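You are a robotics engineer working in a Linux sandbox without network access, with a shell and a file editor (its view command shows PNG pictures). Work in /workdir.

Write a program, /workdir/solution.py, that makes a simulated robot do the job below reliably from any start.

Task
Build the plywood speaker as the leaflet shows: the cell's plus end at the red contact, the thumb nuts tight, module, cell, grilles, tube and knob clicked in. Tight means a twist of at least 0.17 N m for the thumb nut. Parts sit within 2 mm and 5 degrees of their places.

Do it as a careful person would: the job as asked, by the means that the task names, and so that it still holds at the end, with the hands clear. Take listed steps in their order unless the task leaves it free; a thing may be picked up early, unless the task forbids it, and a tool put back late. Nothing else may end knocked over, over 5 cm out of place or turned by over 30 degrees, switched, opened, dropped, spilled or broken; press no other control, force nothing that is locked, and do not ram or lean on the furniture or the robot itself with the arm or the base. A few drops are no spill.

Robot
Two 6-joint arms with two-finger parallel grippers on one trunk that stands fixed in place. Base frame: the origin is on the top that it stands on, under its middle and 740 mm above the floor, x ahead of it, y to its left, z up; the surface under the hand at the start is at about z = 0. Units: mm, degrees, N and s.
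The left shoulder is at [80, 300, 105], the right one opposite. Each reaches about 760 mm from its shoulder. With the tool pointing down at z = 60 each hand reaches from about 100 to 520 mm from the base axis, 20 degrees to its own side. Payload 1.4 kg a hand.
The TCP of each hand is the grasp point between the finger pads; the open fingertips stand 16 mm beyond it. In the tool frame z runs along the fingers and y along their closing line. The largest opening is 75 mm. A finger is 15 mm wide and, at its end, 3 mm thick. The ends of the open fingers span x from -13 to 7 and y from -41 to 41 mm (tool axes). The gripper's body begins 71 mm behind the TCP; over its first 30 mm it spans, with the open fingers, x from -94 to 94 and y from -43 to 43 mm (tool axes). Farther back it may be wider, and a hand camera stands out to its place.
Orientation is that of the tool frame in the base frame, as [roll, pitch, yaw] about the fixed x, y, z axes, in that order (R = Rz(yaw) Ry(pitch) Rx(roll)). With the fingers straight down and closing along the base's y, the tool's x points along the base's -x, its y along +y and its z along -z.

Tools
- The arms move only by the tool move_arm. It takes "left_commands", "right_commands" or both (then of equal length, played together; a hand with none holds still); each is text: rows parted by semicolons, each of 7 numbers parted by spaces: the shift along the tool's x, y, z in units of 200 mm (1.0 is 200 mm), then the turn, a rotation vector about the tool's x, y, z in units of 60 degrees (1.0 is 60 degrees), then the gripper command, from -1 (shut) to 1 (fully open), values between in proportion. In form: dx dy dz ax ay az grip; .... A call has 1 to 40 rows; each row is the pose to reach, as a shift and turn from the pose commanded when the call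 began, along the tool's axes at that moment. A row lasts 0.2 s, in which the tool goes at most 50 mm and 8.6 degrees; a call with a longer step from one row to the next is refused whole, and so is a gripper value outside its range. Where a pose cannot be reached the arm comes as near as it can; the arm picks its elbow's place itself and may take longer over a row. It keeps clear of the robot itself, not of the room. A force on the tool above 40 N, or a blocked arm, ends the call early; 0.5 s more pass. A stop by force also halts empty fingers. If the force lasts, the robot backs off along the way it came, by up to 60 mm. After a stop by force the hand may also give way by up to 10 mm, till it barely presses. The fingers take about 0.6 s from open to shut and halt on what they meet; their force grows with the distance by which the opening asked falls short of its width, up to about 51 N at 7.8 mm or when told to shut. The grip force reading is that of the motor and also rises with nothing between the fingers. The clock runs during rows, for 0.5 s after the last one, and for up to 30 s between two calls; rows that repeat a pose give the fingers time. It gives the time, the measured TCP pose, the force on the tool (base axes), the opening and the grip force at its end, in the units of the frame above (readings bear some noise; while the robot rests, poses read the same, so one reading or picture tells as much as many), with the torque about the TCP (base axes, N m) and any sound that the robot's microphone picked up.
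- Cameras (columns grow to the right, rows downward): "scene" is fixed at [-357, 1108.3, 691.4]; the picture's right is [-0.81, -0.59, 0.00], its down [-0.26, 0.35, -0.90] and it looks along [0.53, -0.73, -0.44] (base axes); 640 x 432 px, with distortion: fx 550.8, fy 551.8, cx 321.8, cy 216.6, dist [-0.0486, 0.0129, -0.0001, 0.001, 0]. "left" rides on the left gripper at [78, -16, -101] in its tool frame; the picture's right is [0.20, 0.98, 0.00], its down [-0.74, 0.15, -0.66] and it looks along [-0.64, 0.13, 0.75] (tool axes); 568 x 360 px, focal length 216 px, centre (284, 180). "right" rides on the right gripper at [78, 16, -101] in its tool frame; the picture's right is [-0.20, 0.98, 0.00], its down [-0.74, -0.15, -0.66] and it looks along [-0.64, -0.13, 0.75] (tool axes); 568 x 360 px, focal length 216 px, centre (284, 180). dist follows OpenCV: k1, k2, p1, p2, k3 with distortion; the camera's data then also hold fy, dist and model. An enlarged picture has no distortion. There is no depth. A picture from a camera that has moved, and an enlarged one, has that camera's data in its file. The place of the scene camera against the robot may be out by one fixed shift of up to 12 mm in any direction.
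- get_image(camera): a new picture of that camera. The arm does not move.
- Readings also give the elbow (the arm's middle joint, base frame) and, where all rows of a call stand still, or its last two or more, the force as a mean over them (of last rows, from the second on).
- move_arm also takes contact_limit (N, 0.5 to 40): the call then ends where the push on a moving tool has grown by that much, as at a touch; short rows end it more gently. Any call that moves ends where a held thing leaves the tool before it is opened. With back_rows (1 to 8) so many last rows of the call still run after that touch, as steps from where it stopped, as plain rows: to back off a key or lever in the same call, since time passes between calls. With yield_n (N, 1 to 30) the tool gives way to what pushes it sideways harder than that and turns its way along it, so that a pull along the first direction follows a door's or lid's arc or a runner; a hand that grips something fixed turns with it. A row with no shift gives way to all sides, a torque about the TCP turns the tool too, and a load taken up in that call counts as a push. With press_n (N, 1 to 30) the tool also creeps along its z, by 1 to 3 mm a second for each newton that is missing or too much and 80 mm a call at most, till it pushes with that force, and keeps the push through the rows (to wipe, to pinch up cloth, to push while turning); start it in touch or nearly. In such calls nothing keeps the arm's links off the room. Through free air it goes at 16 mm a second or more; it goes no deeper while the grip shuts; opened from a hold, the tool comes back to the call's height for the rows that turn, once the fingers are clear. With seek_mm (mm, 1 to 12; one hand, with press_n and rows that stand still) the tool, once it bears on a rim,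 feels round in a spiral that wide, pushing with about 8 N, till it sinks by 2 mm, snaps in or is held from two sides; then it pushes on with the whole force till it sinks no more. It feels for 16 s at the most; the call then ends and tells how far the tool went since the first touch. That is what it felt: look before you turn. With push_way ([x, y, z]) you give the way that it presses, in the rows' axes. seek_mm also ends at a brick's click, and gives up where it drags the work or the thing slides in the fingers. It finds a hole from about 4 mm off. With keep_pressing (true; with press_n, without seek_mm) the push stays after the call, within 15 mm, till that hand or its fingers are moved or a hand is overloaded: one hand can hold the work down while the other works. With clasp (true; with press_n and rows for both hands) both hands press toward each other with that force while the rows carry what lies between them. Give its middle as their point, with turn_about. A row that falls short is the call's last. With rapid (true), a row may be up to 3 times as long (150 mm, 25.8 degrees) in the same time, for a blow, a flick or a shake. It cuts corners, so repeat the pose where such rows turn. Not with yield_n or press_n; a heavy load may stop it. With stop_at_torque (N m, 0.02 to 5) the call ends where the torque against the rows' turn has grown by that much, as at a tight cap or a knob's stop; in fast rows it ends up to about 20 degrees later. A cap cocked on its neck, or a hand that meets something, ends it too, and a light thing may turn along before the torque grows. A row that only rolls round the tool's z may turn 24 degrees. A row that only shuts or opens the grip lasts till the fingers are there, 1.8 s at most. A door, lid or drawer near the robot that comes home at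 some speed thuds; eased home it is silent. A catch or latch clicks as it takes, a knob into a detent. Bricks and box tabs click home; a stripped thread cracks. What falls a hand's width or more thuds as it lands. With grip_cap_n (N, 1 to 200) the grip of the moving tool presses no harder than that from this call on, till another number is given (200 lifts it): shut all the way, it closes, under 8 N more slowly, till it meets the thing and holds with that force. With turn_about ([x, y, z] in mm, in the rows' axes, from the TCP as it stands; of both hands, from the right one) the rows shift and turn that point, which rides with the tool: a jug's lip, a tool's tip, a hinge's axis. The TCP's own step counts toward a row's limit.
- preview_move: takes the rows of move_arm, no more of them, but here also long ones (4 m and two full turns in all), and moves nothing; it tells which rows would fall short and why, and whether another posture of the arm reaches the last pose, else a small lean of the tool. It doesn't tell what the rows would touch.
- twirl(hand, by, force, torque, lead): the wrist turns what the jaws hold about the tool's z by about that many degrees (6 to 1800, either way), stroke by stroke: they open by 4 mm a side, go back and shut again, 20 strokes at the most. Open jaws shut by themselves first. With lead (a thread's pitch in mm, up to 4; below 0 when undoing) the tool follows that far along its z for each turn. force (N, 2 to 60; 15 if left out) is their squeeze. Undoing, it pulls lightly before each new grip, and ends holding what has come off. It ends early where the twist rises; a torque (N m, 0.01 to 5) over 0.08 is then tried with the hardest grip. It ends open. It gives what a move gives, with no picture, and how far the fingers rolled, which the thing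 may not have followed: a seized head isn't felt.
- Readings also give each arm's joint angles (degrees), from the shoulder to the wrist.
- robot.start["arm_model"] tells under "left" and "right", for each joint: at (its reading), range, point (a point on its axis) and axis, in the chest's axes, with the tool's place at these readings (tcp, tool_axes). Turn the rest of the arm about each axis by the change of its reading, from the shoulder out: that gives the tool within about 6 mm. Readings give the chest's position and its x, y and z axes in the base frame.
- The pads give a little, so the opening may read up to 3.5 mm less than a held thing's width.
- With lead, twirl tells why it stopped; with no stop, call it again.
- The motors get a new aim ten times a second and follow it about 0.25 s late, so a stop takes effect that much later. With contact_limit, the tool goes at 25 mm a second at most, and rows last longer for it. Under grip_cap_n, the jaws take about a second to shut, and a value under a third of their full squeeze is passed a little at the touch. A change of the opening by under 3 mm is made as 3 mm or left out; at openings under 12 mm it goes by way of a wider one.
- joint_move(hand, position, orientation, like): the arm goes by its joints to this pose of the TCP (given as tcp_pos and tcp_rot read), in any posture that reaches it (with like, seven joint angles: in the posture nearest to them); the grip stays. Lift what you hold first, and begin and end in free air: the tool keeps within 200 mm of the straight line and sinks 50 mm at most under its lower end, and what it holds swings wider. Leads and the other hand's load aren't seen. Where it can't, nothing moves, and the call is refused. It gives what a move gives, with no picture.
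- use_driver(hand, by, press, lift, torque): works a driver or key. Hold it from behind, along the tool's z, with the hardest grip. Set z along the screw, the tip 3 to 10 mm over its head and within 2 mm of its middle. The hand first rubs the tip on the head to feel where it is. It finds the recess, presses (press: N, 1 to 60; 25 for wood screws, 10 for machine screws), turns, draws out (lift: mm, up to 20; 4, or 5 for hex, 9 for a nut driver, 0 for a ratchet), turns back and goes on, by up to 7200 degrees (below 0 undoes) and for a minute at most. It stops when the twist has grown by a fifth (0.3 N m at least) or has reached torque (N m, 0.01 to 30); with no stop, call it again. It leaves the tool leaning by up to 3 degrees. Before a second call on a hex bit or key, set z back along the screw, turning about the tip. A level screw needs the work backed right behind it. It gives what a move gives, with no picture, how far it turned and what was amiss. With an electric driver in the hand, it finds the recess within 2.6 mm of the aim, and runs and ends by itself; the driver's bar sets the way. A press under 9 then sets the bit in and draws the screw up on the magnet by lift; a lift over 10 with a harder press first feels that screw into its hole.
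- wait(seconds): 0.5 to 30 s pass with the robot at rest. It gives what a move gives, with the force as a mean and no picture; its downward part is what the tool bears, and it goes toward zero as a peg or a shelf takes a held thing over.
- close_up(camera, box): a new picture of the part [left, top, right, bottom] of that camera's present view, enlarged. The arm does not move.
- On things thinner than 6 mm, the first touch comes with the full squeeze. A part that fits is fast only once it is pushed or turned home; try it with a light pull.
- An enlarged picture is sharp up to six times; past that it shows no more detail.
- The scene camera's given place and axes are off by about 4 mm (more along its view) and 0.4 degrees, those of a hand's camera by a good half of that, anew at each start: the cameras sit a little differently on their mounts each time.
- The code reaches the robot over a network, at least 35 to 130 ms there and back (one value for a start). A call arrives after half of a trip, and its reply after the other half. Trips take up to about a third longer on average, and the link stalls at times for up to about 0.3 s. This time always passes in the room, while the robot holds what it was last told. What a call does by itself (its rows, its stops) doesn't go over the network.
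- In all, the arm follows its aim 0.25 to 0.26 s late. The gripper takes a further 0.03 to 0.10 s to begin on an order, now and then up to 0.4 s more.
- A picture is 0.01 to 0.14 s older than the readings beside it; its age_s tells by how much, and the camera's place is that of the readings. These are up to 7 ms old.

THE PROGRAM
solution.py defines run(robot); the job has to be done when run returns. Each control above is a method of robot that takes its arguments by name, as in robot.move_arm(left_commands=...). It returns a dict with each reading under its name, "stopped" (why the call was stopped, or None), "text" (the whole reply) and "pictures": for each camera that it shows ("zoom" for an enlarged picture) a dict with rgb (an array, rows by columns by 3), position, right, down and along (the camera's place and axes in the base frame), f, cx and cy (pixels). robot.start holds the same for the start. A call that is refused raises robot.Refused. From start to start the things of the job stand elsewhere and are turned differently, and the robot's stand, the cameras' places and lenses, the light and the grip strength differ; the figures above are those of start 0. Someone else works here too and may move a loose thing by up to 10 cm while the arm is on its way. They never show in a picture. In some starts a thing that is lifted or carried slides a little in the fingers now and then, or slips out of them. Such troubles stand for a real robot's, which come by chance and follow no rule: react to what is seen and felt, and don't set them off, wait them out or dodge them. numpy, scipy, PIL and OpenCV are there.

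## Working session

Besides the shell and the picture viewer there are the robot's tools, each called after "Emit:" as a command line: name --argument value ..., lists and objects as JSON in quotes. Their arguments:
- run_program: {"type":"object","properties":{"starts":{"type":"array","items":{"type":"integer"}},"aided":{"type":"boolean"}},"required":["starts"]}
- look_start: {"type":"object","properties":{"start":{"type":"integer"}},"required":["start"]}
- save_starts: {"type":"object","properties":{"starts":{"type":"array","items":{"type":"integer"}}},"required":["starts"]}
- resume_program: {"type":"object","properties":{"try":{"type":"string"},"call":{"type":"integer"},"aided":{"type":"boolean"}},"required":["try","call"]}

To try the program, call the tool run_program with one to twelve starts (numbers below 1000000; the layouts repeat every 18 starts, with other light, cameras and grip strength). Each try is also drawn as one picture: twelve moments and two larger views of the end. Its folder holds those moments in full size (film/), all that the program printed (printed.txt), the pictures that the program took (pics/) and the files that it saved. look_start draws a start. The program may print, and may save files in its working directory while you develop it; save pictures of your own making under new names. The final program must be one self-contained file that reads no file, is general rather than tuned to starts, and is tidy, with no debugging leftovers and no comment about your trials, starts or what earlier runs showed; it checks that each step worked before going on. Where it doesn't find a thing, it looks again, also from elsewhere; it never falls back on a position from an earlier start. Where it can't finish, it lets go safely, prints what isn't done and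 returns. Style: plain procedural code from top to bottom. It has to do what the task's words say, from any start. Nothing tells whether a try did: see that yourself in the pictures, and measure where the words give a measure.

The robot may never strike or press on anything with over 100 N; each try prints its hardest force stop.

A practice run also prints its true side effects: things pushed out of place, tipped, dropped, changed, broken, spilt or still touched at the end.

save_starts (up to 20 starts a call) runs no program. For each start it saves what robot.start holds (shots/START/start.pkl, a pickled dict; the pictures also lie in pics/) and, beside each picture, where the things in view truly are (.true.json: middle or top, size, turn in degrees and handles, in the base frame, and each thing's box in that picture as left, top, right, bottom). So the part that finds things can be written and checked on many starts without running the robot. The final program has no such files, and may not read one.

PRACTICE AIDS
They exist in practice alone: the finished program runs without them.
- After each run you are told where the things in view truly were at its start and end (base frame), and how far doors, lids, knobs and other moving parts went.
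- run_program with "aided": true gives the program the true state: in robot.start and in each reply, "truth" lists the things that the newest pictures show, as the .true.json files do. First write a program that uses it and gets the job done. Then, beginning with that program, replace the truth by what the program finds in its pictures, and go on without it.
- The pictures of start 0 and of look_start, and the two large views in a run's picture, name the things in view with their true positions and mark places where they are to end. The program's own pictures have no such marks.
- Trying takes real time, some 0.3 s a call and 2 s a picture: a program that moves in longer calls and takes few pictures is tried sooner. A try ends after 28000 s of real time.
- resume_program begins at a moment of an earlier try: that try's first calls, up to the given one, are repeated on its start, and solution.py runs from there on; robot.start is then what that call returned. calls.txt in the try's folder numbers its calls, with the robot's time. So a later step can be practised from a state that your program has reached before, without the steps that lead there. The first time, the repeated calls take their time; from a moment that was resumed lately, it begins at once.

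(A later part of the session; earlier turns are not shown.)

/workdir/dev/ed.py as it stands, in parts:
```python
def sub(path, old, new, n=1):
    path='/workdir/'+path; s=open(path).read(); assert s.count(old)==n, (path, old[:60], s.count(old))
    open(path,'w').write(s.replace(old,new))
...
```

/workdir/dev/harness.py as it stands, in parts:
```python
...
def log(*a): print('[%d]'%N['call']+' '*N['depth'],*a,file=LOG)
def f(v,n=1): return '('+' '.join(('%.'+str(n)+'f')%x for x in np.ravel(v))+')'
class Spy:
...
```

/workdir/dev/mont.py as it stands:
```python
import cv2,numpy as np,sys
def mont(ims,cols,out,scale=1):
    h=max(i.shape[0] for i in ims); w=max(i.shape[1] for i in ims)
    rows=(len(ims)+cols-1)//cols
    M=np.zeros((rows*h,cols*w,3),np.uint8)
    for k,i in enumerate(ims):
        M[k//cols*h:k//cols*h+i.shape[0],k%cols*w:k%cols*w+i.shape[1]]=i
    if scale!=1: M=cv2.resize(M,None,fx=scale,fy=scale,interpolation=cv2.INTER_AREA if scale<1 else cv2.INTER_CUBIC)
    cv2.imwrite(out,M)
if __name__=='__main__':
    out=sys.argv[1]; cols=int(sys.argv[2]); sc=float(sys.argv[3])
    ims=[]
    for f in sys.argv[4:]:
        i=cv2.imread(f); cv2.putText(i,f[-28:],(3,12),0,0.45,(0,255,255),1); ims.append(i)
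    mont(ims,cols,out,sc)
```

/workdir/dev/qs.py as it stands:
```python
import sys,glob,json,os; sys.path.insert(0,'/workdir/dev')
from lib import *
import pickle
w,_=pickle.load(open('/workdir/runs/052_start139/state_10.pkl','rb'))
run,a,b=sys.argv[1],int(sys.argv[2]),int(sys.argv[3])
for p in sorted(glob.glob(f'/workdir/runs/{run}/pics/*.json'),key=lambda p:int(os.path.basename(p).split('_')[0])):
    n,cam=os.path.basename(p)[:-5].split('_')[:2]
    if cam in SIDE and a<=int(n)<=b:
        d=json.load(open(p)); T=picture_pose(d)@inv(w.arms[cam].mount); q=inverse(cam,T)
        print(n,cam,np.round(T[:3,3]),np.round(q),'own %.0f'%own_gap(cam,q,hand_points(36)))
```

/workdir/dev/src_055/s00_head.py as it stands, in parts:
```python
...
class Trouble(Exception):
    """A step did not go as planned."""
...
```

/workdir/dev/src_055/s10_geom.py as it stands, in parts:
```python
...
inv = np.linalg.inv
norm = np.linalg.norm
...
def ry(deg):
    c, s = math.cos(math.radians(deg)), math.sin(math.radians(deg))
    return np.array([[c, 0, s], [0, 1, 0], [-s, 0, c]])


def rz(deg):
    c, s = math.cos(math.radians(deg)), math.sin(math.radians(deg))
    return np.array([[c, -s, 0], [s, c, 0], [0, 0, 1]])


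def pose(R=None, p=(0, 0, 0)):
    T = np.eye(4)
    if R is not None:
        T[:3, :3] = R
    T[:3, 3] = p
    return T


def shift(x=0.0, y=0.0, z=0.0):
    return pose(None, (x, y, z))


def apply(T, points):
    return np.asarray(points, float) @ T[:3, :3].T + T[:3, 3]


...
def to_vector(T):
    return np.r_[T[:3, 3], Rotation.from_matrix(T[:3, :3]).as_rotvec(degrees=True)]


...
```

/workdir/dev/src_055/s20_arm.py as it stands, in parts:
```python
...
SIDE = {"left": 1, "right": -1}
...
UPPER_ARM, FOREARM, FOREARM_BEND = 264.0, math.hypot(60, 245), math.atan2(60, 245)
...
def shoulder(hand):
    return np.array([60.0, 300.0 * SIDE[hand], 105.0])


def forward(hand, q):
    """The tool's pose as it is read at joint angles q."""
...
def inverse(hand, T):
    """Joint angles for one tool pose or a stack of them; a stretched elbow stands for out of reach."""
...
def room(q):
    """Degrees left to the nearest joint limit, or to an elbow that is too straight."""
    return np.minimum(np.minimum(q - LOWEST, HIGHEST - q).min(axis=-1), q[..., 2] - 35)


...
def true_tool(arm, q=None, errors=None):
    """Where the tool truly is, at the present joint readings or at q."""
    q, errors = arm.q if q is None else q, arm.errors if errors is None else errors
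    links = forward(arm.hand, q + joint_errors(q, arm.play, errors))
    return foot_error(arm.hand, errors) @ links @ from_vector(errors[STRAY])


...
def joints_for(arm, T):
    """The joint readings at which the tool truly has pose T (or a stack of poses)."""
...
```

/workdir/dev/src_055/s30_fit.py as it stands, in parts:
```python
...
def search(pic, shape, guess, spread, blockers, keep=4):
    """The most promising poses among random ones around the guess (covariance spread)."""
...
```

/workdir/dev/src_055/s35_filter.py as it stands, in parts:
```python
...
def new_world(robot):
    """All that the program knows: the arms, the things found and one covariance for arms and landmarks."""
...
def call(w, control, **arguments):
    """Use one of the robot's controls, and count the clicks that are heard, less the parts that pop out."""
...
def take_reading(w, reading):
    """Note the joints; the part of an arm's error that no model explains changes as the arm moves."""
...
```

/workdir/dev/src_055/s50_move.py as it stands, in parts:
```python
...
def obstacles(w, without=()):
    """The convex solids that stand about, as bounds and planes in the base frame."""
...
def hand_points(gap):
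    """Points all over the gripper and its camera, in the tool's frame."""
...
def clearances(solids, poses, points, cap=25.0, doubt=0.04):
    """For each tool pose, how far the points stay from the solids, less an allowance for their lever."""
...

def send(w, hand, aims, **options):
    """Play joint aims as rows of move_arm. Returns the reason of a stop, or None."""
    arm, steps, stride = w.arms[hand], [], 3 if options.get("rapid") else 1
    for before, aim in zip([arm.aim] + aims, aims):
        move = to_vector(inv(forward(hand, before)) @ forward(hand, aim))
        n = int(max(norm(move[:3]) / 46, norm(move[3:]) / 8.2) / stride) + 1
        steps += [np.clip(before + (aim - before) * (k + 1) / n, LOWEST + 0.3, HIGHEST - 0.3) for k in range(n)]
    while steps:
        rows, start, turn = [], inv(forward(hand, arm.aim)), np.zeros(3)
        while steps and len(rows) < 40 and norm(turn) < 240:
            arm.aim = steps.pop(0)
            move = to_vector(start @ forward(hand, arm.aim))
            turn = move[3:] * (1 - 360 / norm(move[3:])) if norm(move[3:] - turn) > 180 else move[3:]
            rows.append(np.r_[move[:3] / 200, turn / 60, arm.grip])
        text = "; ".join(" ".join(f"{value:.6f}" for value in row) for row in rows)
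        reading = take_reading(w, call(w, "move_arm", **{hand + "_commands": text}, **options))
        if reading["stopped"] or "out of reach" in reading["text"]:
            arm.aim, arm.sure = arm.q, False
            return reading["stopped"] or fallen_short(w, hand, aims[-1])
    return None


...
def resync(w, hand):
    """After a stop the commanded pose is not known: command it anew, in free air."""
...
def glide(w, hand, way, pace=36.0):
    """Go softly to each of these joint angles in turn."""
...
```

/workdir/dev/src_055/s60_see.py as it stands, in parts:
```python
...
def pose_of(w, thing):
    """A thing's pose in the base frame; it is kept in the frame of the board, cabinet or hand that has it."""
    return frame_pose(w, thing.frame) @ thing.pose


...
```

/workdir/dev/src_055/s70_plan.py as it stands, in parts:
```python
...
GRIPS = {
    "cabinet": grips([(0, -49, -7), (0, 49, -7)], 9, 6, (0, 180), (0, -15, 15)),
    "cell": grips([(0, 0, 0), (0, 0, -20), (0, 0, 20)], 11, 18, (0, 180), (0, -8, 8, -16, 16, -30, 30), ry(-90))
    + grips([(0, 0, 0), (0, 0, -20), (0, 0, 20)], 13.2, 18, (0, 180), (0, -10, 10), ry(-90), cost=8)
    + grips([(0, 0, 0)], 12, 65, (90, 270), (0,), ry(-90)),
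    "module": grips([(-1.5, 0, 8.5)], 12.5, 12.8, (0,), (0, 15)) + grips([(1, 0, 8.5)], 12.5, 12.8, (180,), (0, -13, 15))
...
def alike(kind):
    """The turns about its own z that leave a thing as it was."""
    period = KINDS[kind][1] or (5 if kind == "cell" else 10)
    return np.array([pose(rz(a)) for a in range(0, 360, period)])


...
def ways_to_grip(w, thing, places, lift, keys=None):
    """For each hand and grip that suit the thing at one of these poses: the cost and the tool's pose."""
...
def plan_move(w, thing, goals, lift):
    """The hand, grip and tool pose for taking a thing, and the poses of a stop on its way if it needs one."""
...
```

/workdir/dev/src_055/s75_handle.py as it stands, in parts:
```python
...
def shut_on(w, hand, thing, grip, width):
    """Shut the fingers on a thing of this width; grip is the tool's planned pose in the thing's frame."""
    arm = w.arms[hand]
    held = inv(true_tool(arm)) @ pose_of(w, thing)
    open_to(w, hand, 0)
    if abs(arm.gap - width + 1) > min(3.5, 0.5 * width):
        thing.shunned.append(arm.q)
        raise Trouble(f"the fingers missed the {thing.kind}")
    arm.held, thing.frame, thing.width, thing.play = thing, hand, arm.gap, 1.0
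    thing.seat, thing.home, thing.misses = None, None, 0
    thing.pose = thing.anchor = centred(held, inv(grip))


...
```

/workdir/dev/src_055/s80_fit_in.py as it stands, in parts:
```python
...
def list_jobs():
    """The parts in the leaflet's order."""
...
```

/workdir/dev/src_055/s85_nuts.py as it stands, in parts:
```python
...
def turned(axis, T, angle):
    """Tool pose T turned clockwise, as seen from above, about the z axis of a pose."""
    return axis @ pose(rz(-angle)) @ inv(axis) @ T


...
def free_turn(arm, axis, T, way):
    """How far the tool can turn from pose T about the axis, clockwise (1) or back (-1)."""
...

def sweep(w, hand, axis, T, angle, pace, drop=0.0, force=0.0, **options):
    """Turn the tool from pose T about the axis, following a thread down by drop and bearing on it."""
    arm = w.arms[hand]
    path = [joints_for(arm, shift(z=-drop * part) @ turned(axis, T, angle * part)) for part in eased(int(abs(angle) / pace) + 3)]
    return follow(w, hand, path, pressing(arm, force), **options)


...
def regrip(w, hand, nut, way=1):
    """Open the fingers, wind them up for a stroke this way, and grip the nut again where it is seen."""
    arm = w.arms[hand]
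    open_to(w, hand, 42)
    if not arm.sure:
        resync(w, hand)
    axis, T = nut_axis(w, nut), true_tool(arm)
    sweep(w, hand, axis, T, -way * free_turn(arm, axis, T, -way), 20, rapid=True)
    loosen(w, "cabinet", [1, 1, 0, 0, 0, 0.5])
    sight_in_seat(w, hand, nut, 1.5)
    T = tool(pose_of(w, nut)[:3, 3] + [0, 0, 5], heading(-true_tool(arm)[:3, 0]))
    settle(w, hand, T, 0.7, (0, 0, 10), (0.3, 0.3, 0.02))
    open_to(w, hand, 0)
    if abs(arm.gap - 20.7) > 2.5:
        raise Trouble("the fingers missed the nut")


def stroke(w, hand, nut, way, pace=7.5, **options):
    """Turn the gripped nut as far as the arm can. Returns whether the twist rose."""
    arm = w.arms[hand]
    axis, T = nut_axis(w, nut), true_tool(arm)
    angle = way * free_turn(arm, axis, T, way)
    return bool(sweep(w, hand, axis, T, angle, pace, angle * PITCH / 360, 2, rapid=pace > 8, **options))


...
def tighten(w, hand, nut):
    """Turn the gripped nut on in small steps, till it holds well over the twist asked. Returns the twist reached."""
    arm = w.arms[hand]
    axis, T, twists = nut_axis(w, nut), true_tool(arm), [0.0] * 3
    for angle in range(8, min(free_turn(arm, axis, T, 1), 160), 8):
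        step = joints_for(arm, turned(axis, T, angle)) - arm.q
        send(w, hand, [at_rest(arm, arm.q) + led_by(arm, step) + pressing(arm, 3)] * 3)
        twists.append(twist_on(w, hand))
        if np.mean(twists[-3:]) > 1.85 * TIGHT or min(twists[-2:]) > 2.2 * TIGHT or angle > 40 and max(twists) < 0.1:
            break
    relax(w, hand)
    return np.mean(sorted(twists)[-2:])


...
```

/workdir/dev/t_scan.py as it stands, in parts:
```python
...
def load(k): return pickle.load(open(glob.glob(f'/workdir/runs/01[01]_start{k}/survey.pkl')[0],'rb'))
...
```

View /workdir/v/b.png

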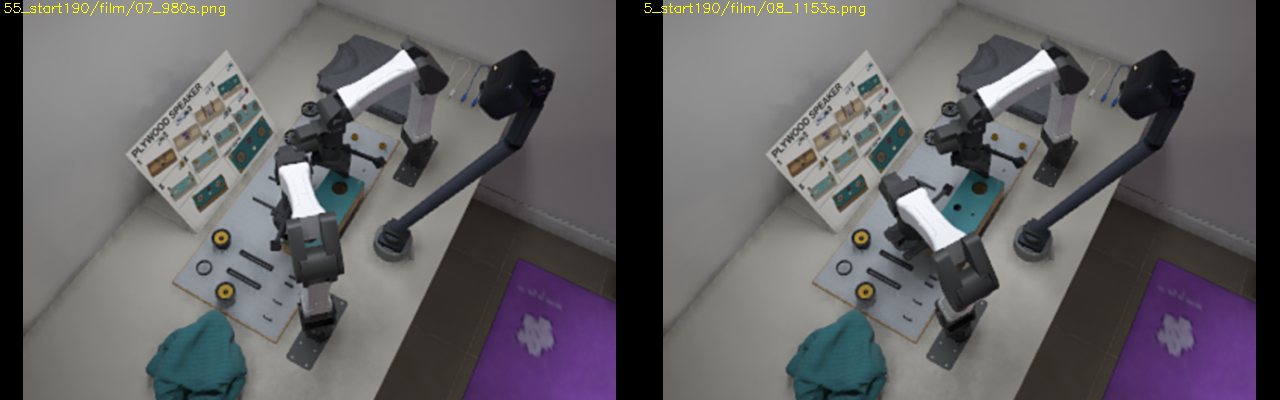

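```bash
cd /workdir && export OMP_NUM_THREADS=1 && cat src/s20_arm.py | sed -n 1,90p; cat > dev/probe2.py <<'E'
from harness import *
def rows_text(hand,aim,qs,grip):
    out=[]
    for q in qs:
        m=to_vector(inv(forward(hand,aim))@forward(hand,q)); out.append(' '.join('%.6f'%v for v in np.r_[m[:3]/200,m[3:]/60,grip]))
    return '; '.join(out)
def probe(robot):
    w=new_world(Spy(robot)); L,R=w.arms['left'],w.arms['right']; out=[]; rng=np.random.default_rng(1)
    up=lambda h,q,z: inverse(h,shift(z=z)@forward(h,q))
    R.grip=-1; L.grip=-0.4
    qr=np.array([53,4,102,74,91,32.]); ql=up('left',np.array([28,-13,123,71,87,100.]),25)
    glide(w,'left',[up('left',ql,20)]); glide(w,'right',[up('right',qr,20),qr]); glide(w,'left',[ql])
    T=forward('left',ql); axis=shift(*T[:3,3])
    path=[inverse('left',turned(axis,T,a)) for a in range(0,200,6)]
    log('preview',robot.preview_move(left_commands=rows_text('left',L.aim,path,L.grip))['text'])
    for k in range(1,len(path),4): log(k,f(path[k],0))
    for qr2 in (qr,inverse('right',forward('right',qr)@pose(rz(15))),inverse('right',forward('right',qr)@pose(rz(-15))),inverse('right',forward('right',qr)@pose(rz(180)))):
        if room(qr2)<2 or abs(qr2[5])>120: log('skip',f(qr2,0)); continue
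        glide(w,'right',[qr2])
        for n in range(70):
            U=shift(rng.uniform(-80,10),rng.uniform(-45,10),rng.uniform(-5,5))@turned(axis,T,rng.uniform(0,195))
            q=inverse('left',U)
            if room(q)<2: continue
            try: t=robot.preview_move(left_commands=rows_text('left',L.aim,[inverse('left',turned(axis,T,0)+0)+(q-ql)*p for p in (0.25,.5,.75,1)],L.grip))['text']
            except Exception as e: t='REFUSED '+str(e)
            out.append((q,R.q.copy(),R.aim.copy(),t))
    pickle.dump(out,open('probe.pkl','wb'))
    glide(w,'right',[qr])
    for rapid in (False,True):
        r=robot.move_arm(left_commands=rows_text('left',L.aim,path[::2 if rapid else 1],L.grip),rapid=rapid); take_reading(w,r); log('stroke',f(L.q),r['text'][:500])
        try: resync(w,'left')
        except Exception as e: log('resync',e)
        r=robot.move_arm(left_commands=rows_text('left',L.aim,[p for p in path[::-2 if rapid else -1] if p[5]>L.q[5]],L.grip),rapid=rapid); take_reading(w,r); log('back',f(L.q),r['text'][:500])
        try: resync(w,'left')
        except Exception as e: log('resync',e)
E
cat > solution.py <<'E'
import sys; sys.path.insert(0,'/workdir/dev')
from probe2 import *
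def run(robot):
    try: probe(robot)
    except Exception: log(traceback.format_exc())
E
```

```text
# ---------------------------------------------------------------- the arms as they are read and as they truly stand

SIDE = {"left": 1, "right": -1}
OTHER = {"left": "right", "right": "left"}
LOWEST = np.array([-148, -88, 2, -88, 2, -118])
HIGHEST = np.array([173, 118, 175, 88, 178, 118])
WRIST_TO_TCP = np.array([44.0, 0.0, 166.2])
UPPER_ARM, FOREARM, FOREARM_BEND = 264.0, math.hypot(60, 245), math.atan2(60, 245)
STIFFNESS = np.array([80, 80, 80, 10, 10, 10]) * 1000 * (np.pi / 180) ** 2
BACKLASH = np.array([0.18, 0.1, 0.1, 0.1, 0.1, 0.1])
DRAG = np.array([[0.35, 1.0, 0.6, 0.6, 0.7, 0.75], [0.35, 1.0, 1.1, 0.5, 0.7, 0.7]])

OFFSET, CAMERA, SAG, PLAY = slice(0, 6), slice(6, 12), slice(12, 17), slice(17, 23)
FOOT, GAIN, STRAY = slice(23, 29), slice(29, 35), slice(35, 41)
ERROR_MEAN = np.r_[0, 0.2, 0, 0.3, -1, 0, np.zeros(6), 0.7, 0.6, 0.8, 1.6, -1.4,
                   -0.18, -0.04, -0.02, -0.04, -0.06, -0.03, np.zeros(18)]
ERROR_SIGMA = np.r_[0.8, 0.9, 0.9, 1.2, 1.2, 2.5, 3, 3, 3.5, 0.7, 0.7, 0.7, np.full(5, 0.8),
                    np.full(6, 0.05), 3, 3, 3, 0.7, 0.7, 0.3, np.full(6, 1.0), np.full(3, 0.35), np.full(3, 0.1)]


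def shoulder(hand):
    return np.array([60.0, 300.0 * SIDE[hand], 105.0])


def forward(hand, q):
    """The tool's pose as it is read at joint angles q."""
    side, pitch = SIDE[hand], q[1] + q[2] + q[3] - 180
    swing = rz(-side * q[0])
    wrist = [20, 0, 0] + ry(q[1])[:, 2] * UPPER_ARM + ry(q[1] + q[2]) @ [-60, 0, 245] - ry(pitch)[:, 2] * 74
    R = swing @ ry(pitch) @ rx(side * (q[4] - 90)) @ rz(side * q[5]) @ DOWN
    return pose(R, shoulder(hand) + swing @ wrist + R @ WRIST_TO_TCP)


def inverse(hand, T):
    """Joint angles for one tool pose or a stack of them; a stretched elbow stands for out of reach."""
    side, D = SIDE[hand], T[..., :3, :3] @ DOWN
    x, y, z = np.moveaxis(T[..., :3, 3] - T[..., :3, :3] @ WRIST_TO_TCP - shoulder(hand), -1, 0)
    swing = np.arctan2(y, x)
    c, s = np.cos(swing)[..., None], np.sin(swing)[..., None]
    ahead, across = c * D[..., 0, :] + s * D[..., 1, :], c * D[..., 1, :] - s * D[..., 0, :]
    pitch = np.arctan2(ahead[..., 2], D[..., 2, 2])
    out, up = np.hypot(x, y) - 20 + 74 * np.sin(pitch), z + 74 * np.cos(pitch)
    bend = np.arccos(np.clip((out ** 2 + up ** 2 - UPPER_ARM ** 2 - FOREARM ** 2) / (2 * UPPER_ARM * FOREARM), -1, 1))
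    lean = np.arctan2(out, up) - np.arctan2(FOREARM * np.sin(bend), UPPER_ARM + FOREARM * np.cos(bend))
    elbow = bend + FOREARM_BEND
    return np.degrees(np.stack([-side * swing, lean, elbow, pitch + np.pi - lean - elbow,
                                np.pi / 2 - side * np.arcsin(np.clip(across[..., 2], -1, 1)),
                                side * np.arctan2(across[..., 0], across[..., 1])], axis=-1))


def room(q):
    """Degrees left to the nearest joint limit, or to an elbow that is too straight."""
    return np.minimum(np.minimum(q - LOWEST, HIGHEST - q).min(axis=-1), q[..., 2] - 35)


def jacobian(hand, q):
    """The tool's shift and turn, in base axes, for one degree of each joint."""
    T = forward(hand, q)
    moves = np.array([to_vector(inv(T) @ forward(hand, q + 0.01 * e)) * 100 for e in np.eye(6)]).T
    return np.vstack([T[:3, :3] @ moves[:3], T[:3, :3] @ moves[3:]])


def joint_errors(q, play, errors):
    """How far the links truly stand from the motors' readings."""
    angles = np.stack([q[..., 1], q[..., 1] + q[..., 2] - 13.8, q[..., 1:4].sum(-1), q[..., 4] - 90], axis=-1)
    a, b, c, d, e = errors[SAG]
    levers = np.array([[0, a, 0, 0, 0, 0], [0, b, c, 0, 0, 0], [0, 0, 0, d, 0, 0], [0, 0, 0, 0, e, 0]])
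    return (errors[OFFSET] + (np.sin(np.radians(angles)) - [0, 1, 0, 0]) @ levers + errors[PLAY] * play
            + errors[GAIN] * (q - [55, 10, 90, 75, 90, -30]) / 100)


def foot_error(hand, errors):
    foot = shift(*shoulder(hand)[:2])
    return foot @ from_vector(errors[FOOT]) @ inv(foot)


def true_tool(arm, q=None, errors=None):
    """Where the tool truly is, at the present joint readings or at q."""
    q, errors = arm.q if q is None else q, arm.errors if errors is None else errors
    links = forward(arm.hand, q + joint_errors(q, arm.play, errors))
    return foot_error(arm.hand, errors) @ links @ from_vector(errors[STRAY])


def camera_mount(arm, errors=None):
    return arm.mount @ from_vector((arm.errors if errors is None else errors)[CAMERA])


def true_camera(arm, errors=None):
    return true_tool(arm, None, errors) @ camera_mount(arm, errors)
```

Emit:
run_program --starts '[190]' --aided true

```text
start 190: the program ran to its end; ended at 52 s after 225 calls; force stops 0; side effects: none; picture: runs/057_start190/film.png
truly, at the start (base frame, mm): speaker cabinet middle [233.0, 53.0, 49.0], turned -86.0 degrees; speaker front panel middle [360.0, 23.0, 24.0], turned -90.0 degrees; loudspeaker driver middle [398.0, 223.0, 28.0], turned -90.0 degrees; partition middle [290.0, 283.0, 34.0], turned -90.0 degrees; loudspeaker driver middle [301.0, 342.0, 28.0], turned 108.0 degrees; rechargeable cell middle [140.0, 335.0, 20.0], turned 66.0 degrees; thumb nut middle [205.0, -138.0, 19.0], turned 166.0 degrees; thumb nut middle [230.0, -177.0, 19.0], turned -90.0 degrees; thumb nut middle [166.0, -282.0, 19.0], turned -139.0 degrees; thumb nut middle [255.0, -271.0, 19.0], turned -21.0 degrees; grille middle [418.0, -180.0, 16.0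], turned -145.0 degrees; grille middle [431.0, -305.0, 16.0], turned -140.0 degrees; bass tube middle [300.0, -182.0, 26.0], turned -90.0 degrees; round knob middle [300.0, -252.0, 19.0], turned -90.0 degrees; folded grey t-shirt middle [314.0, -541.0, 29.0], turned -89.0 degrees; folded grey t-shirt middle [331.0, -536.0, 9.0], turned -91.0 degrees
truly, at the end (base frame, mm): speaker cabinet middle [233.0, 53.0, 49.0], turned -86.0 degrees; speaker front panel middle [360.0, 23.0, 24.0], turned -90.0 degrees; partition middle [290.0, 223.0, 34.0], turned -90.0 degrees; loudspeaker driver middle [398.0, 223.0, 28.0], turned -90.0 degrees; partition middle [290.0, 283.0, 34.0], turned -90.0 degrees; loudspeaker driver middle [301.0, 342.0, 28.0], turned 108.0 degrees; amplifier module middle [180.0, 228.0, 39.0], turned -90.0 degrees; rechargeable cell middle [140.0, 335.0, 20.0], turned 66.0 degrees; thumb nut middle [205.0, -138.0, 19.0], turned 166.0 degrees; thumb nut middle [230.0, -177.0, 19.0], turned -90.0 degrees; thumb nut middle [166.0, -282.0, 19.0], turned -139.0 degrees; thumb nut middle [255.0, -271.0, 19.0], turned -21.0 degrees; grille middle [418.0, -180.0, 16.0], turned -145.0 degrees; grille middle [431.0, -305.0, 16.0], turned -140.0 degrees; bass tube middle [300.0, -182.0, 26.0], turned -90.0 degrees; round knob middle [300.0, -252.0, 19.0], turned -90.0 degrees
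```

```bash
cd /workdir && cp dev/solution_055.py solution.py; cut -c1-600 runs/057_start190/log.txt | head -60
```

```text
[3] preview left hand would fall short: row 25, 26, 27, 28, 29, 30, 31, 32, 33, 34 (row 25: the arm would meet the other arm; short by 0.0 mm and 5.0 degrees; another posture of the arm reaches the last pose)
[3] 1 (28 -12 117 77 87 94)
[3] 5 (29 -7 112 77 88 71)
[3] 9 (32 -3 109 77 89 50)
[3] 13 (36 -0 106 77 90 30)
[3] 17 (40 1 105 77 91 10)
[3] 21 (45 1 105 77 92 -9)
[3] 25 (49 -2 107 76 93 -29)
[3] 29 (53 -5 111 75 93 -49)
[3] 33 (55 -10 115 75 93 -71)
[6] skip (65 -11 116 75 91 -136)
[7] stroke (47.0 0.2 105.9 76.8 91.7 -19.5) t: 37.4
left_tcp_pos: [223.8, 152.8, 121.5]
left_tcp_rot: [179.4, -3.3, 113.5]
left_ft_force: [1.6, -0.5, 0.3]
left_moment: [0.0, 0.06, 0.03]
left_finger_gap: 22.6
left_finger_force: 0.0
left_joint angles: [47.0, 0.2, 0.0, 105.9, 76.8, 91.7, -19.4]
left_elbow: [74.0, 285.0, 369.0]
left hand out of reach, approached as far as the arm can: row 25 (row 25: the arm would meet the other arm; short by 0.0 mm and 4.0 degrees)
right_tcp_pos: [195.2, -85.4, 117.8]
right_tcp_rot: [-179.0, 0.5, -159.0]
rig
[8] back (28.3 -12.7 116.8 76.7 87.7 98.3) t: 43.5
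left_tcp_pos: [227.6, 152.7, 122.7]
left_tcp_rot: [178.9, -2.2, -110.0]
left_ft_force: [2.0, -1.2, 1.7]
left_moment: [-0.04, -0.03, -0.03]
left_finger_gap: 22.6
left_finger_force: 0.0
left_joint angles: [28.2, -12.7, 0.0, 116.8, 76.6, 87.6, 98.2]
left_elbow: [27.0, 318.0, 362.9]
right_tcp_pos: [195.3, -85.2, 118.0]
right_tcp_rot: [-179.0, 0.5, -159.0]
right_ft_force: [-0.7, -0.3, -1.5]
right_moment: [0.0, -0.01, -0.01]
right_finger_gap: 0.0
right_finger_force: 41.5
right_joint angles: [5
[9] stroke (47.1 0.1 106.0 76.7 91.8 -18.2) t: 47.5
left_tcp_pos: [222.8, 152.4, 121.3]
left_tcp_rot: [179.2, -3.2, 114.7]
left_ft_force: [1.1, -0.1, 0.3]
left_moment: [-0.01, 0.05, 0.03]
left_finger_gap: 22.6
left_finger_force: 0.0
left_joint angles: [47.1, 0.0, 0.0, 106.1, 76.7, 91.7, -18.2]
left_elbow: [73.9, 284.9, 369.0]
left hand out of reach, approached as far as the arm can: row 13 (row 13: the arm would meet the other arm; short by 0.0 mm and 5.0 degrees)
right_tcp_pos: [195.4, -85.2, 118.0]
right_tcp_rot: [-179.0, 0.5, -159.0]
r
[10] back (28.3 -11.1 115.6 76.6 87.8 92.3) t: 51.3
left_tcp_pos: [228.5, 152.0, 122.5]
left_tcp_rot: [178.8, -2.2, -116.0]
left_ft_force: [1.2, -1.7, 1.3]
left_moment: [0.03, -0.03, -0.02]
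left_finger_gap: 22.6
left_finger_force: 0.0
```

```bash
cd /workdir && export OMP_NUM_THREADS=1; cat > /tmp/fit.py <<'E'
import sys; sys.path.insert(0,'/workdir/dev')
from lib import *
import pickle,re,collections
from scipy.spatial.distance import cdist
D=pickle.load(open('/workdir/runs/057_start190/probe.pkl','rb'))
print(collections.Counter(re.sub(r'[\d.]+','#',t)[:120] for *_,t in D).most_common(6))
def parts(hand,q):
    T=forward(hand,q); side=SIDE[hand]; pitch=q[1]+q[2]+q[3]-180; swing=rz(-side*q[0])
    elbow=shoulder(hand)+swing@([20,0,0]+ry(q[1])[:,2]*UPPER_ARM)
    j4=elbow+swing@ry(q[1]+q[2])@[-60,0,245]
    j5=j4-swing@ry(pitch)[:,2]*74
    P=hand_points(20)
    return dict(j4=j4[None],j5=j5[None],fore=np.linspace(elbow,j4,8),cam=apply(T,[78,-21*side,-105])[None],rail=apply(T,P[(P[:,2]<-45)&(P[:,2]>-101)&(P[:,0]<40)]),motor=apply(T,np.linspace([-44,0,-90],[-44,0,-166],4)))
rows=[]
for q,qr,ar,t in D:
    m=re.search(r'fall short: row ([\d, ]+)',t)
    bad=bool(m and '4' in m.group(1)); why='other arm' in t
    if bad and not why: continue
    if m and m.group(1).strip()!='4': continue
    a,b=parts('left',q),parts('right',qr)
    rows.append((bad,{(i,j):cdist(a[i],b[j]).min() for i in a for j in b},q,qr))
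print(len(rows),sum(r[0] for r in rows))
for k in rows[0][1]:
    ok=[r[1][k] for r in rows if not r[0]]; bad=[r[1][k] for r in rows if r[0]]
    print(k,'ok min %.0f'%min(ok),'bad under it',sum(b<min(ok) for b in bad),'of',len(bad),'bad min %.0f max %.0f'%(min(bad),max(bad)))
E
python3 /tmp/fit.py
```

```text
[('every row is in reach', 141), ('left hand would fall short: row # (row #: the arm would meet the other arm; short by # mm and # degrees; no clear postur', 36), ('left hand would fall short: row #, # (row #: the arm would meet the other arm; short by # mm and # degrees; no clear pos', 16), ('left hand would fall short: row # (row #: joint # at its end (# is at the shoulder); short by # mm and # degrees; anothe', 10), ('left hand would fall short: row #, # (row #: the arm would meet the other arm; short by # mm and # degrees; another post', 4), ('left hand would fall short: row # (row #: the arm would meet the other arm; short by # mm and # degrees; another posture', 2)]
179 38
('j4', 'j4') ok min 150 bad under it 15 of 38 bad min 120 max 175
('j4', 'j5') ok min 170 bad under it 18 of 38 bad min 142 max 191
('j4', 'fore') ok min 150 bad under it 15 of 38 bad min 120 max 175
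('j4', 'cam') ok min 203 bad under it 1 of 38 bad min 202 max 285
('j4', 'rail') ok min 168 bad under it 25 of 38 bad min 148 max 177
('j4', 'motor') ok min 170 bad under it 18 of 38 bad min 142 max 191
('j5', 'j4') ok min 168 bad under it 14 of 38 bad min 143 max 193
('j5', 'j5') ok min 153 bad under it 16 of 38 bad min 122 max 178
('j5', 'fore') ok min 168 bad under it 14 of 38 bad min 143 max 193
('j5', 'cam') ok min 161 bad under it 0 of 38 bad min 163 max 258
('j5', 'rail') ok min 113 bad under it 19 of 38 bad min 82 max 129
('j5', 'motor') ok min 153 bad under it 16 of 38 bad min 123 max 178
('fore', 'j4') ok min 150 bad under it 15 of 38 bad min 120 max 175
('fore', 'j5') ok min 170 bad under it 18 of 38 bad min 142 max 191
('fore', 'fore') ok min 150 bad under it 15 of 38 bad min 120 max 175
('fore', 'cam') ok min 203 bad under it 1 of 38 bad min 202 max 285
('fore', 'rail') ok min 168 bad under it 25 of 38 bad min 148 max 177
('fore', 'motor') ok min 170 bad under it 18 of 38 bad min 142 max 191
('cam', 'j4') ok min 176 bad under it 0 of 38 bad min 248 max 321
('cam', 'j5') ok min 130 bad under it 0 of 38 bad min 218 max 300
('cam', 'fore') ok min 176 bad under it 0 of 38 bad min 248 max 321
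('cam', 'cam') ok min 119 bad under it 0 of 38 bad min 192 max 363
('cam', 'rail') ok min 58 bad under it 0 of 38 bad min 141 max 223
('cam', 'motor') ok min 118 bad under it 0 of 38 bad min 211 max 297
('rail', 'j4') ok min 157 bad under it 6 of 38 bad min 150 max 184
('rail', 'j5') ok min 101 bad under it 8 of 38 bad min 88 max 139
('rail', 'fore') ok min 157 bad under it 6 of 38 bad min 150 max 184
('rail', 'cam') ok min 76 bad under it 0 of 38 bad min 78 max 191
('rail', 'rail') ok min 20 bad under it 18 of 38 bad min 1 max 46
('rail', 'motor') ok min 83 bad under it 12 of 38 bad min 63 max 123
('motor', 'j4') ok min 168 bad under it 14 of 38 bad min 143 max 193
('motor', 'j5') ok min 153 bad under it 16 of 38 bad min 123 max 178
('motor', 'fore') ok min 168 bad under it 14 of 38 bad min 143 max 193
('motor', 'cam') ok min 150 bad under it 0 of 38 bad min 155 max 253
('motor', 'rail') ok min 90 bad under it 14 of 38 bad min 51 max 113
('motor', 'motor') ok min 153 bad under it 16 of 38 bad min 123 max 178
```

```bash
cd /workdir && export OMP_NUM_THREADS=1 && grep -n "^def call" -A16 src/*.py | cut -d- -f3-; python3 dev/qs.py 055_start189 985 1480 | awk '{print}' | cut -c1-80 | awk 'NR%2==1'; ls runs/055_start189/film
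```

```text
src/s35_filter.py:22:def call(w, control, **arguments):
    """Use one of the robot's controls, and count the clicks that are heard, less the parts that pop out."""
    try:
        reply = getattr(w.robot, control)(**arguments)
    except w.robot.Refused as refusal:
        for arm in w.arms.values():
            arm.aim, arm.sure = arm.q, False
        raise Trouble(f"{control} was refused: {refusal}") from refusal
    heard = reply["text"].partition("heard:")[2].partition("\n")[0]
    w.clicks += heard.count("snap") + heard.count("click") - heard.count("pop")
    return reply


def take_reading(w, reading):
    """Note the joints; the part of an arm's error that no model explains changes as the arm moves."""
    w.reading = reading
    for hand, arm in w.arms.items():
1002 right [ 303. -206.   58.] [ 19.  13. 107.  64.  87.  -0.] own 94
1009 right [ 287. -195.   38.] [ 33. -24. 148.  22. 110.  27.] own 78
1031 right [235. -30. 116.] [ 28.  14. 113.  63.  40.  79.] own 111
1041 right [234. -31. 133.] [ 28.  14. 110.  69.  40.  79.] own 112
1050 right [221. -27. 138.] [49. 13. 88. 82. 85. 79.] own 118
1067 right [227. -32.  94.] [  64.   11.   99.   74.   86. -101.] own 118
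1083 right [227. -32.  93.] [  64.   10.  100.   73.   86. -103.] own 117
1098 right [226. -32.  91.] [  64.   11.  100.   73.   86. -100.] own 116
1114 right [225. -32.  91.] [  64.   12.   99.   74.   86. -101.] own 117
1138 right [225. -31.  92.] [  64.   11.  100.   73.   87. -104.] own 118
1153 right [226. -31.  90.] [  64.   12.   99.   74.   86. -101.] own 118
1193 right [ 232. -249.   59.] [ 12.  -5. 125.  63.  86.   3.] own 39
1199 right [ 241. -234.   45.] [ 17.  -1. 125.  59.  86.  -2.] own 44
1213 right [300. -31. 111.] [ 40.  19.  86.  78.  86. 103.] own 152
1221 right [300. -31. 102.] [ 40.  20.  87.  76.  86. 103.] own 152
1231 left [277. 223. 118.] [ 19.   1. 106.  74.  90.   1.] own 75
1241 right [303. -33.  93.] [  53.   20.   87.   76.   86. -102.] own 140
1257 right [305. -35.  94.] [  52.   20.   87.   75.   87. -101.] own 140
1271 right [306. -36.  95.] [  52.   20.   87.   75.   86. -101.] own 139
1288 right [306. -36.  93.] [  52.   19.   88.   75.   86. -105.] own 137
1314 right [305. -35.  92.] [  52.   20.   87.   75.   86. -101.] own 140
1342 right [305. -37.  91.] [  52.   21.   87.   76.   87. -103.] own 136
1367 right [304. -37.  91.] [  53.   21.   87.   76.   87. -101.] own 138
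1405 left [448. 274.  80.] [  9.  32.  73.  74.  90. -51.] own 168
1411 left [420. 274. 134.] [ 4. 16. 84. 66. 91.  3.] own 143
1416 left [420. 275. 135.] [ 4. 16. 83. 66. 91.  3.] own 143
1420 left [420. 275. 136.] [ 4. 16. 83. 66. 91.  3.] own 144
1425 left [488. 272.  63.] [   9.   34.   75.   72.   90. -101.] own 264
1437 left [266.  20. 124.] [  61.   13.   90.   76.   90. -103.] own 130
1451 left [266.  17. 113.] [  61.   14.   92.   74.   90. -103.] own 128
1461 left [437. 422. 137.] [-18.  24.  72.  69.  90.   2.] own 147
1465 left [437. 422. 137.] [-18.  24.  72.  69.  91.   2.] own 147
1469 left [437. 422. 137.] [-18.  24.  72.  69.  91.   2.] own 147
1478 left [514. 483.  49.] [-34.  62.  34.  82.  64.  46.] own 165
00_0s.png
01_47s.png
02_145s.png
03_289s.png
04_458s.png
05_697s.png
06_955s.png
07_1176s.png
08_1447s.png
09_1974s.png
10_2433s.png
11_2889s.png
```

```bash
cd /workdir && export OMP_NUM_THREADS=1 && python3 - <<'E'
import sys; sys.path.insert(0,'/workdir/dev')
from ed import sub,setdef
sub('src/s75_handle.py','''    if abs(arm.gap - width + 1) > min(3.5, 0.5 * width):
        thing.shunned.append(arm.q)
        raise Trouble(f"the fingers missed the {thing.kind}")
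''','''    if not max(width - 4.5, 0.5 * width - 1) < arm.gap < width + 1.5:
        thing.shunned.append(arm.q)
        raise Trouble(f"the fingers missed the {thing.kind}, or caught something with it")
''')
sub('src/s50_move.py','''            rows.append(np.r_[move[:3] / 200, turn / 60, arm.grip])
        text = "; ".join(" ".join(f"{value:.6f}" for value in row) for row in rows)
        reading = take_reading(w, call(w, "move_arm", **{hand + "_commands": text}, **options))
''','''            rows.append(row_text(move[:3], turn, arm.grip))
        reading = take_reading(w, call(w, "move_arm", **{hand + "_commands": "; ".join(rows)}, **options))
''')
sub('src/s50_move.py','''def send(w, hand, aims, **options):''','''def row_text(step, turn, grip):
    return " ".join(f"{value:.6f}" for value in np.r_[step / 200, turn / 60, grip])


def send(w, hand, aims, **options):''')
sub('src/s85_nuts.py','''def sweep(w, hand''','''def clear_turn(w, hand, axis, way):
    """How far the tool can turn from where it is, so that it also keeps clear of the other arm."""
    arm, T = w.arms[hand], true_tool(w.arms[hand])
    for angle in range(free_turn(arm, axis, T, way), 0, -10):
        beyond = forward(hand, joints_for(arm, turned(axis, T, way * (angle + 10))))
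        move = to_vector(inv(forward(hand, arm.aim)) @ beyond)
        turn = move[3:] if move[5] * way > 0 else move[3:] * (1 - 360 / norm(move[3:]))
        if "other arm" not in call(w, "preview_move", **{hand + "_commands": row_text(move[:3], turn, arm.grip)})["text"]:
            return angle
    return 0


def sweep(w, hand''')
sub('src/s85_nuts.py','-way * free_turn(arm, axis, T, -way), 20, rapid=True)','-way * clear_turn(w, hand, axis, -way), 20, rapid=True)')
sub('src/s85_nuts.py','    angle = way * free_turn(arm, axis, T, way)\n','    angle = way * clear_turn(w, hand, axis, way)\n')
sub('src/s85_nuts.py','min(free_turn(arm, axis, T, 1), 160), 8)','min(clear_turn(w, hand, axis, 1), 160), 8)')
E
grep -n "shut_on(" src/*.py
cat > /tmp/t.py <<'E'
import sys; sys.path.insert(0,'/workdir/dev')
from lib import *
import pickle
w,_=pickle.load(open('/workdir/runs/056_start189/state_13.pkl','rb'))
d=pickle.load(open('/workdir/runs/056_start189/dbg/051.pkl','rb'))
cell=[t for t in w.things if t.kind=='cell'][0]
job=list_jobs()[0]; goal=[w.marks['cabinet'].pose@job.seat]
def show(tag):
    tk=ways_to_grip(w,cell,[pose_of(w,cell)],12); pt=ways_to_grip(w,cell,goal,job.entry+4)
    print(tag,'takes',sorted((round(v[0],1),k[0][0],k[1],GRIPS['cell'][k[1]].width,k in pt) for k,v in tk.items())[:12])
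    p=plan_move(w,cell,goal,job.entry+4); print('  plan',p.hand,p.grip.width,round(p.cost,1),'stop' if p.stops else '',np.round(joints_for(w.arms[p.hand],p.tool)))
    return p
show('survey')
T=inv(d['board'])@d['pic']['camera']@d['T']; print(np.round(cell.pose[:3,3],1),np.round(T[:3,3],1)); cell.pose=T
for k in range(3):
    p=show('seen %d'%k); cell.shunned.append(joints_for(w.arms[p.hand],p.tool))
E
python3 /tmp/t.py
```

```text
src/s75_handle.py:195:    shut_on(w, hand, thing, relation, plan.grip.width)
src/s75_handle.py:203:def shut_on(w, hand, thing, grip, width):
src/s77_pass.py:40:        shut_on(w, taker.hand, thing, grip, 4)
survey takes [(np.float64(1.3), 'l', 7, 18, False), (np.float64(2.5), 'l', 9, 18, False), (np.float64(3.4), 'l', 11, 18, False), (np.float64(4.3), 'l', 60, 65, False), (np.float64(5.9), 'l', 13, 18, False), (np.float64(6.8), 'l', 61, 65, False), (np.float64(7.9), 'l', 35, 18, False), (np.float64(8.5), 'l', 23, 18, False), (np.float64(9.1), 'l', 45, 18, False), (np.float64(9.2), 'l', 36, 18, False), (np.float64(9.3), 'l', 37, 18, False), (np.float64(10.1), 'l', 47, 18, False)]
  plan left 65 17.1 stop [-11.  -5. 132.  55.  91. -42.]
[-99.3 295.6  10. ] [-97.7 299.6  10. ]
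seen 0 takes [(np.float64(3.0), 'l', 7, 18, False), (np.float64(4.0), 'l', 9, 18, False), (np.float64(5.1), 'l', 11, 18, False), (np.float64(7.1), 'l', 35, 18, False), (np.float64(8.2), 'l', 37, 18, False), (np.float64(8.6), 'l', 13, 18, False), (np.float64(8.8), 'l', 23, 18, False), (np.float64(10.2), 'l', 39, 18, False), (np.float64(10.5), 'l', 25, 18, False), (np.float64(10.5), 'l', 45, 18, False), (np.float64(11.0), 'l', 1, 18, True), (np.float64(11.3), 'l', 47, 18, False)]
  plan left 18 14.7  [   5.   -4.  136.   65.  106. -115.]
seen 1 takes [(np.float64(3.0), 'l', 7, 18, False), (np.float64(4.0), 'l', 9, 18, False), (np.float64(5.1), 'l', 11, 18, False), (np.float64(7.1), 'l', 35, 18, False), (np.float64(8.2), 'l', 37, 18, False), (np.float64(8.6), 'l', 13, 18, False), (np.float64(8.8), 'l', 23, 18, False), (np.float64(10.2), 'l', 39, 18, False), (np.float64(10.5), 'l', 25, 18, False), (np.float64(10.5), 'l', 45, 18, False), (np.float64(11.3), 'l', 47, 18, False), (np.float64(12.0), 'l', 27, 18, False)]
  plan left 18 19.0 stop [-24.  -0. 128.  58.  95.  36.]
seen 2 takes [(np.float64(5.1), 'l', 11, 18, False), (np.float64(5.8), 'l', 9, 18, False), (np.float64(7.1), 'l', 35, 18, False), (np.float64(8.2), 'l', 37, 18, False), (np.float64(8.6), 'l', 13, 18, False), (np.float64(9.0), 'l', 7, 18, False), (np.float64(10.2), 'l', 39, 18, False), (np.float64(11.9), 'l', 47, 18, False), (np.float64(12.0), 'l', 27, 18, False), (np.float64(14.3), 'l', 57, 18, False), (np.float64(14.4), 'l', 41, 18, False), (np.float64(14.8), 'l', 23, 18, False)]
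  plan left 18 20.7  [   5.   -4.  136.   65.  106. -115.]
```

```bash
cd /workdir && export OMP_NUM_THREADS=1 && cat > /tmp/t.py <<'E'
import sys; sys.path.insert(0,'/workdir/dev')
from lib import *
import pickle
w,_=pickle.load(open('/workdir/runs/056_start189/state_13.pkl','rb'))
cell=[t for t in w.things if t.kind=='cell'][0]
job=list_jobs()[0]; goal=[w.marks['cabinet'].pose@job.seat]
p=plan_move(w,cell,goal,job.entry+4); rel=inv(pose_of(w,cell))@p.tool
for n in (0,46,51):
    if n:
        d=pickle.load(open('/workdir/runs/056_start189/dbg/%03d.pkl'%n,'rb')); T=inv(d['board'])@d['pic']['camera']@d['T']
        old=cell.pose; cell.pose=min((T@A for A in alike('cell')),key=lambda U:norm(U-old))
    T=pose_of(w,cell)@rel
    print(n,[round(clearances(obstacles(w,[cell]),T[None],hand_points(g),8)[0],1) for g in (75,69,65,62)])
E
python3 /tmp/t.py; sed -n 1,60p src/s77_pass.py
```

```text
0 [np.float64(4.7), np.float64(2.3), np.float64(0.6), np.float64(-0.5)]
46 [np.float64(1.1), np.float64(-0.8), np.float64(-1.7), np.float64(-1.1)]
51 [np.float64(1.2), np.float64(-1.0), np.float64(-1.6), np.float64(-1.2)]
# ---------------------------------------------------------------- passing a fallen partition from hand to hand

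def meeting(w, thing):
    """The best way for the hands to meet: the partition's pose in the giver's hand and in the room, and the taker's grip."""
    giver, taker, choices = w.arms[thing.frame], w.arms[OTHER[thing.frame]], []
    for turn in (np.eye(3), rx(180), ry(180), rz(180)):
        held = thing.pose @ pose(turn, (0, 0, -22.85)) @ shift(z=22.85)
        end = np.sign(inv(held)[1, 3])
        grip = grips([(0, -18 * end, -8)], 10, 4, (-90 * end,), (0,))[0].pose
        for x, yaw, roll in itertools.product((240, 280, 320), (-30, -15, 0, 15, 30), (35, 45, 55)):
            T = pose(rz(90 * SIDE[taker.hand] + yaw) @ ry(roll), (x, 0, 170))
            ways = [(giver, T @ inv(held))] + [(taker, T @ grip @ shift(z=-back)) for back in (0, 90)]
            if ways[0][1][2, 2] < 0:
                choices.append((min(room(joints_for(arm, U)) for arm, U in ways), held, T, grip))
    return max(choices, key=lambda choice: choice[0])[1:]


def draw_back(w, hand, gap):
    """Open the fingers and take them back along their own axis."""
    open_to(w, hand, gap)
    straight(w, hand, true_tool(w.arms[hand]) @ shift(z=-45))


def hand_over(w, thing):
    """A partition that lay flat is held by its edges: the other hand takes it by its faces."""
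    giver, taker = w.arms[thing.frame], w.arms[OTHER[thing.frame]]
    held, T, grip = meeting(w, thing)
    thing.pose = thing.anchor = held
    reach(w, giver.hand, joints_for(giver, T @ inv(held)))
    look(w, giver.hand)
    measure_held(w, giver.hand)
    taker.grip = 30 / 37.5 - 1
    travel(w, taker.hand, joints_for(taker, pose_of(w, thing) @ grip @ shift(z=-90)))
    try:
        for back, doubt in ((35, 6), (15, 2), (0, 0)):
            straight(w, taker.hand, pose_of(w, thing) @ grip @ shift(z=-back))
            if doubt:
                sight(w, taker.hand, thing, doubt)
        settle(w, taker.hand, pose_of(w, thing) @ grip, 1.2)
        shut_on(w, taker.hand, thing, grip, 4)
    except Trouble:
        draw_back(w, taker.hand, 30)
        raise
    giver.held = None
    draw_back(w, giver.hand, 62)
    measure_held(w, taker.hand)
```

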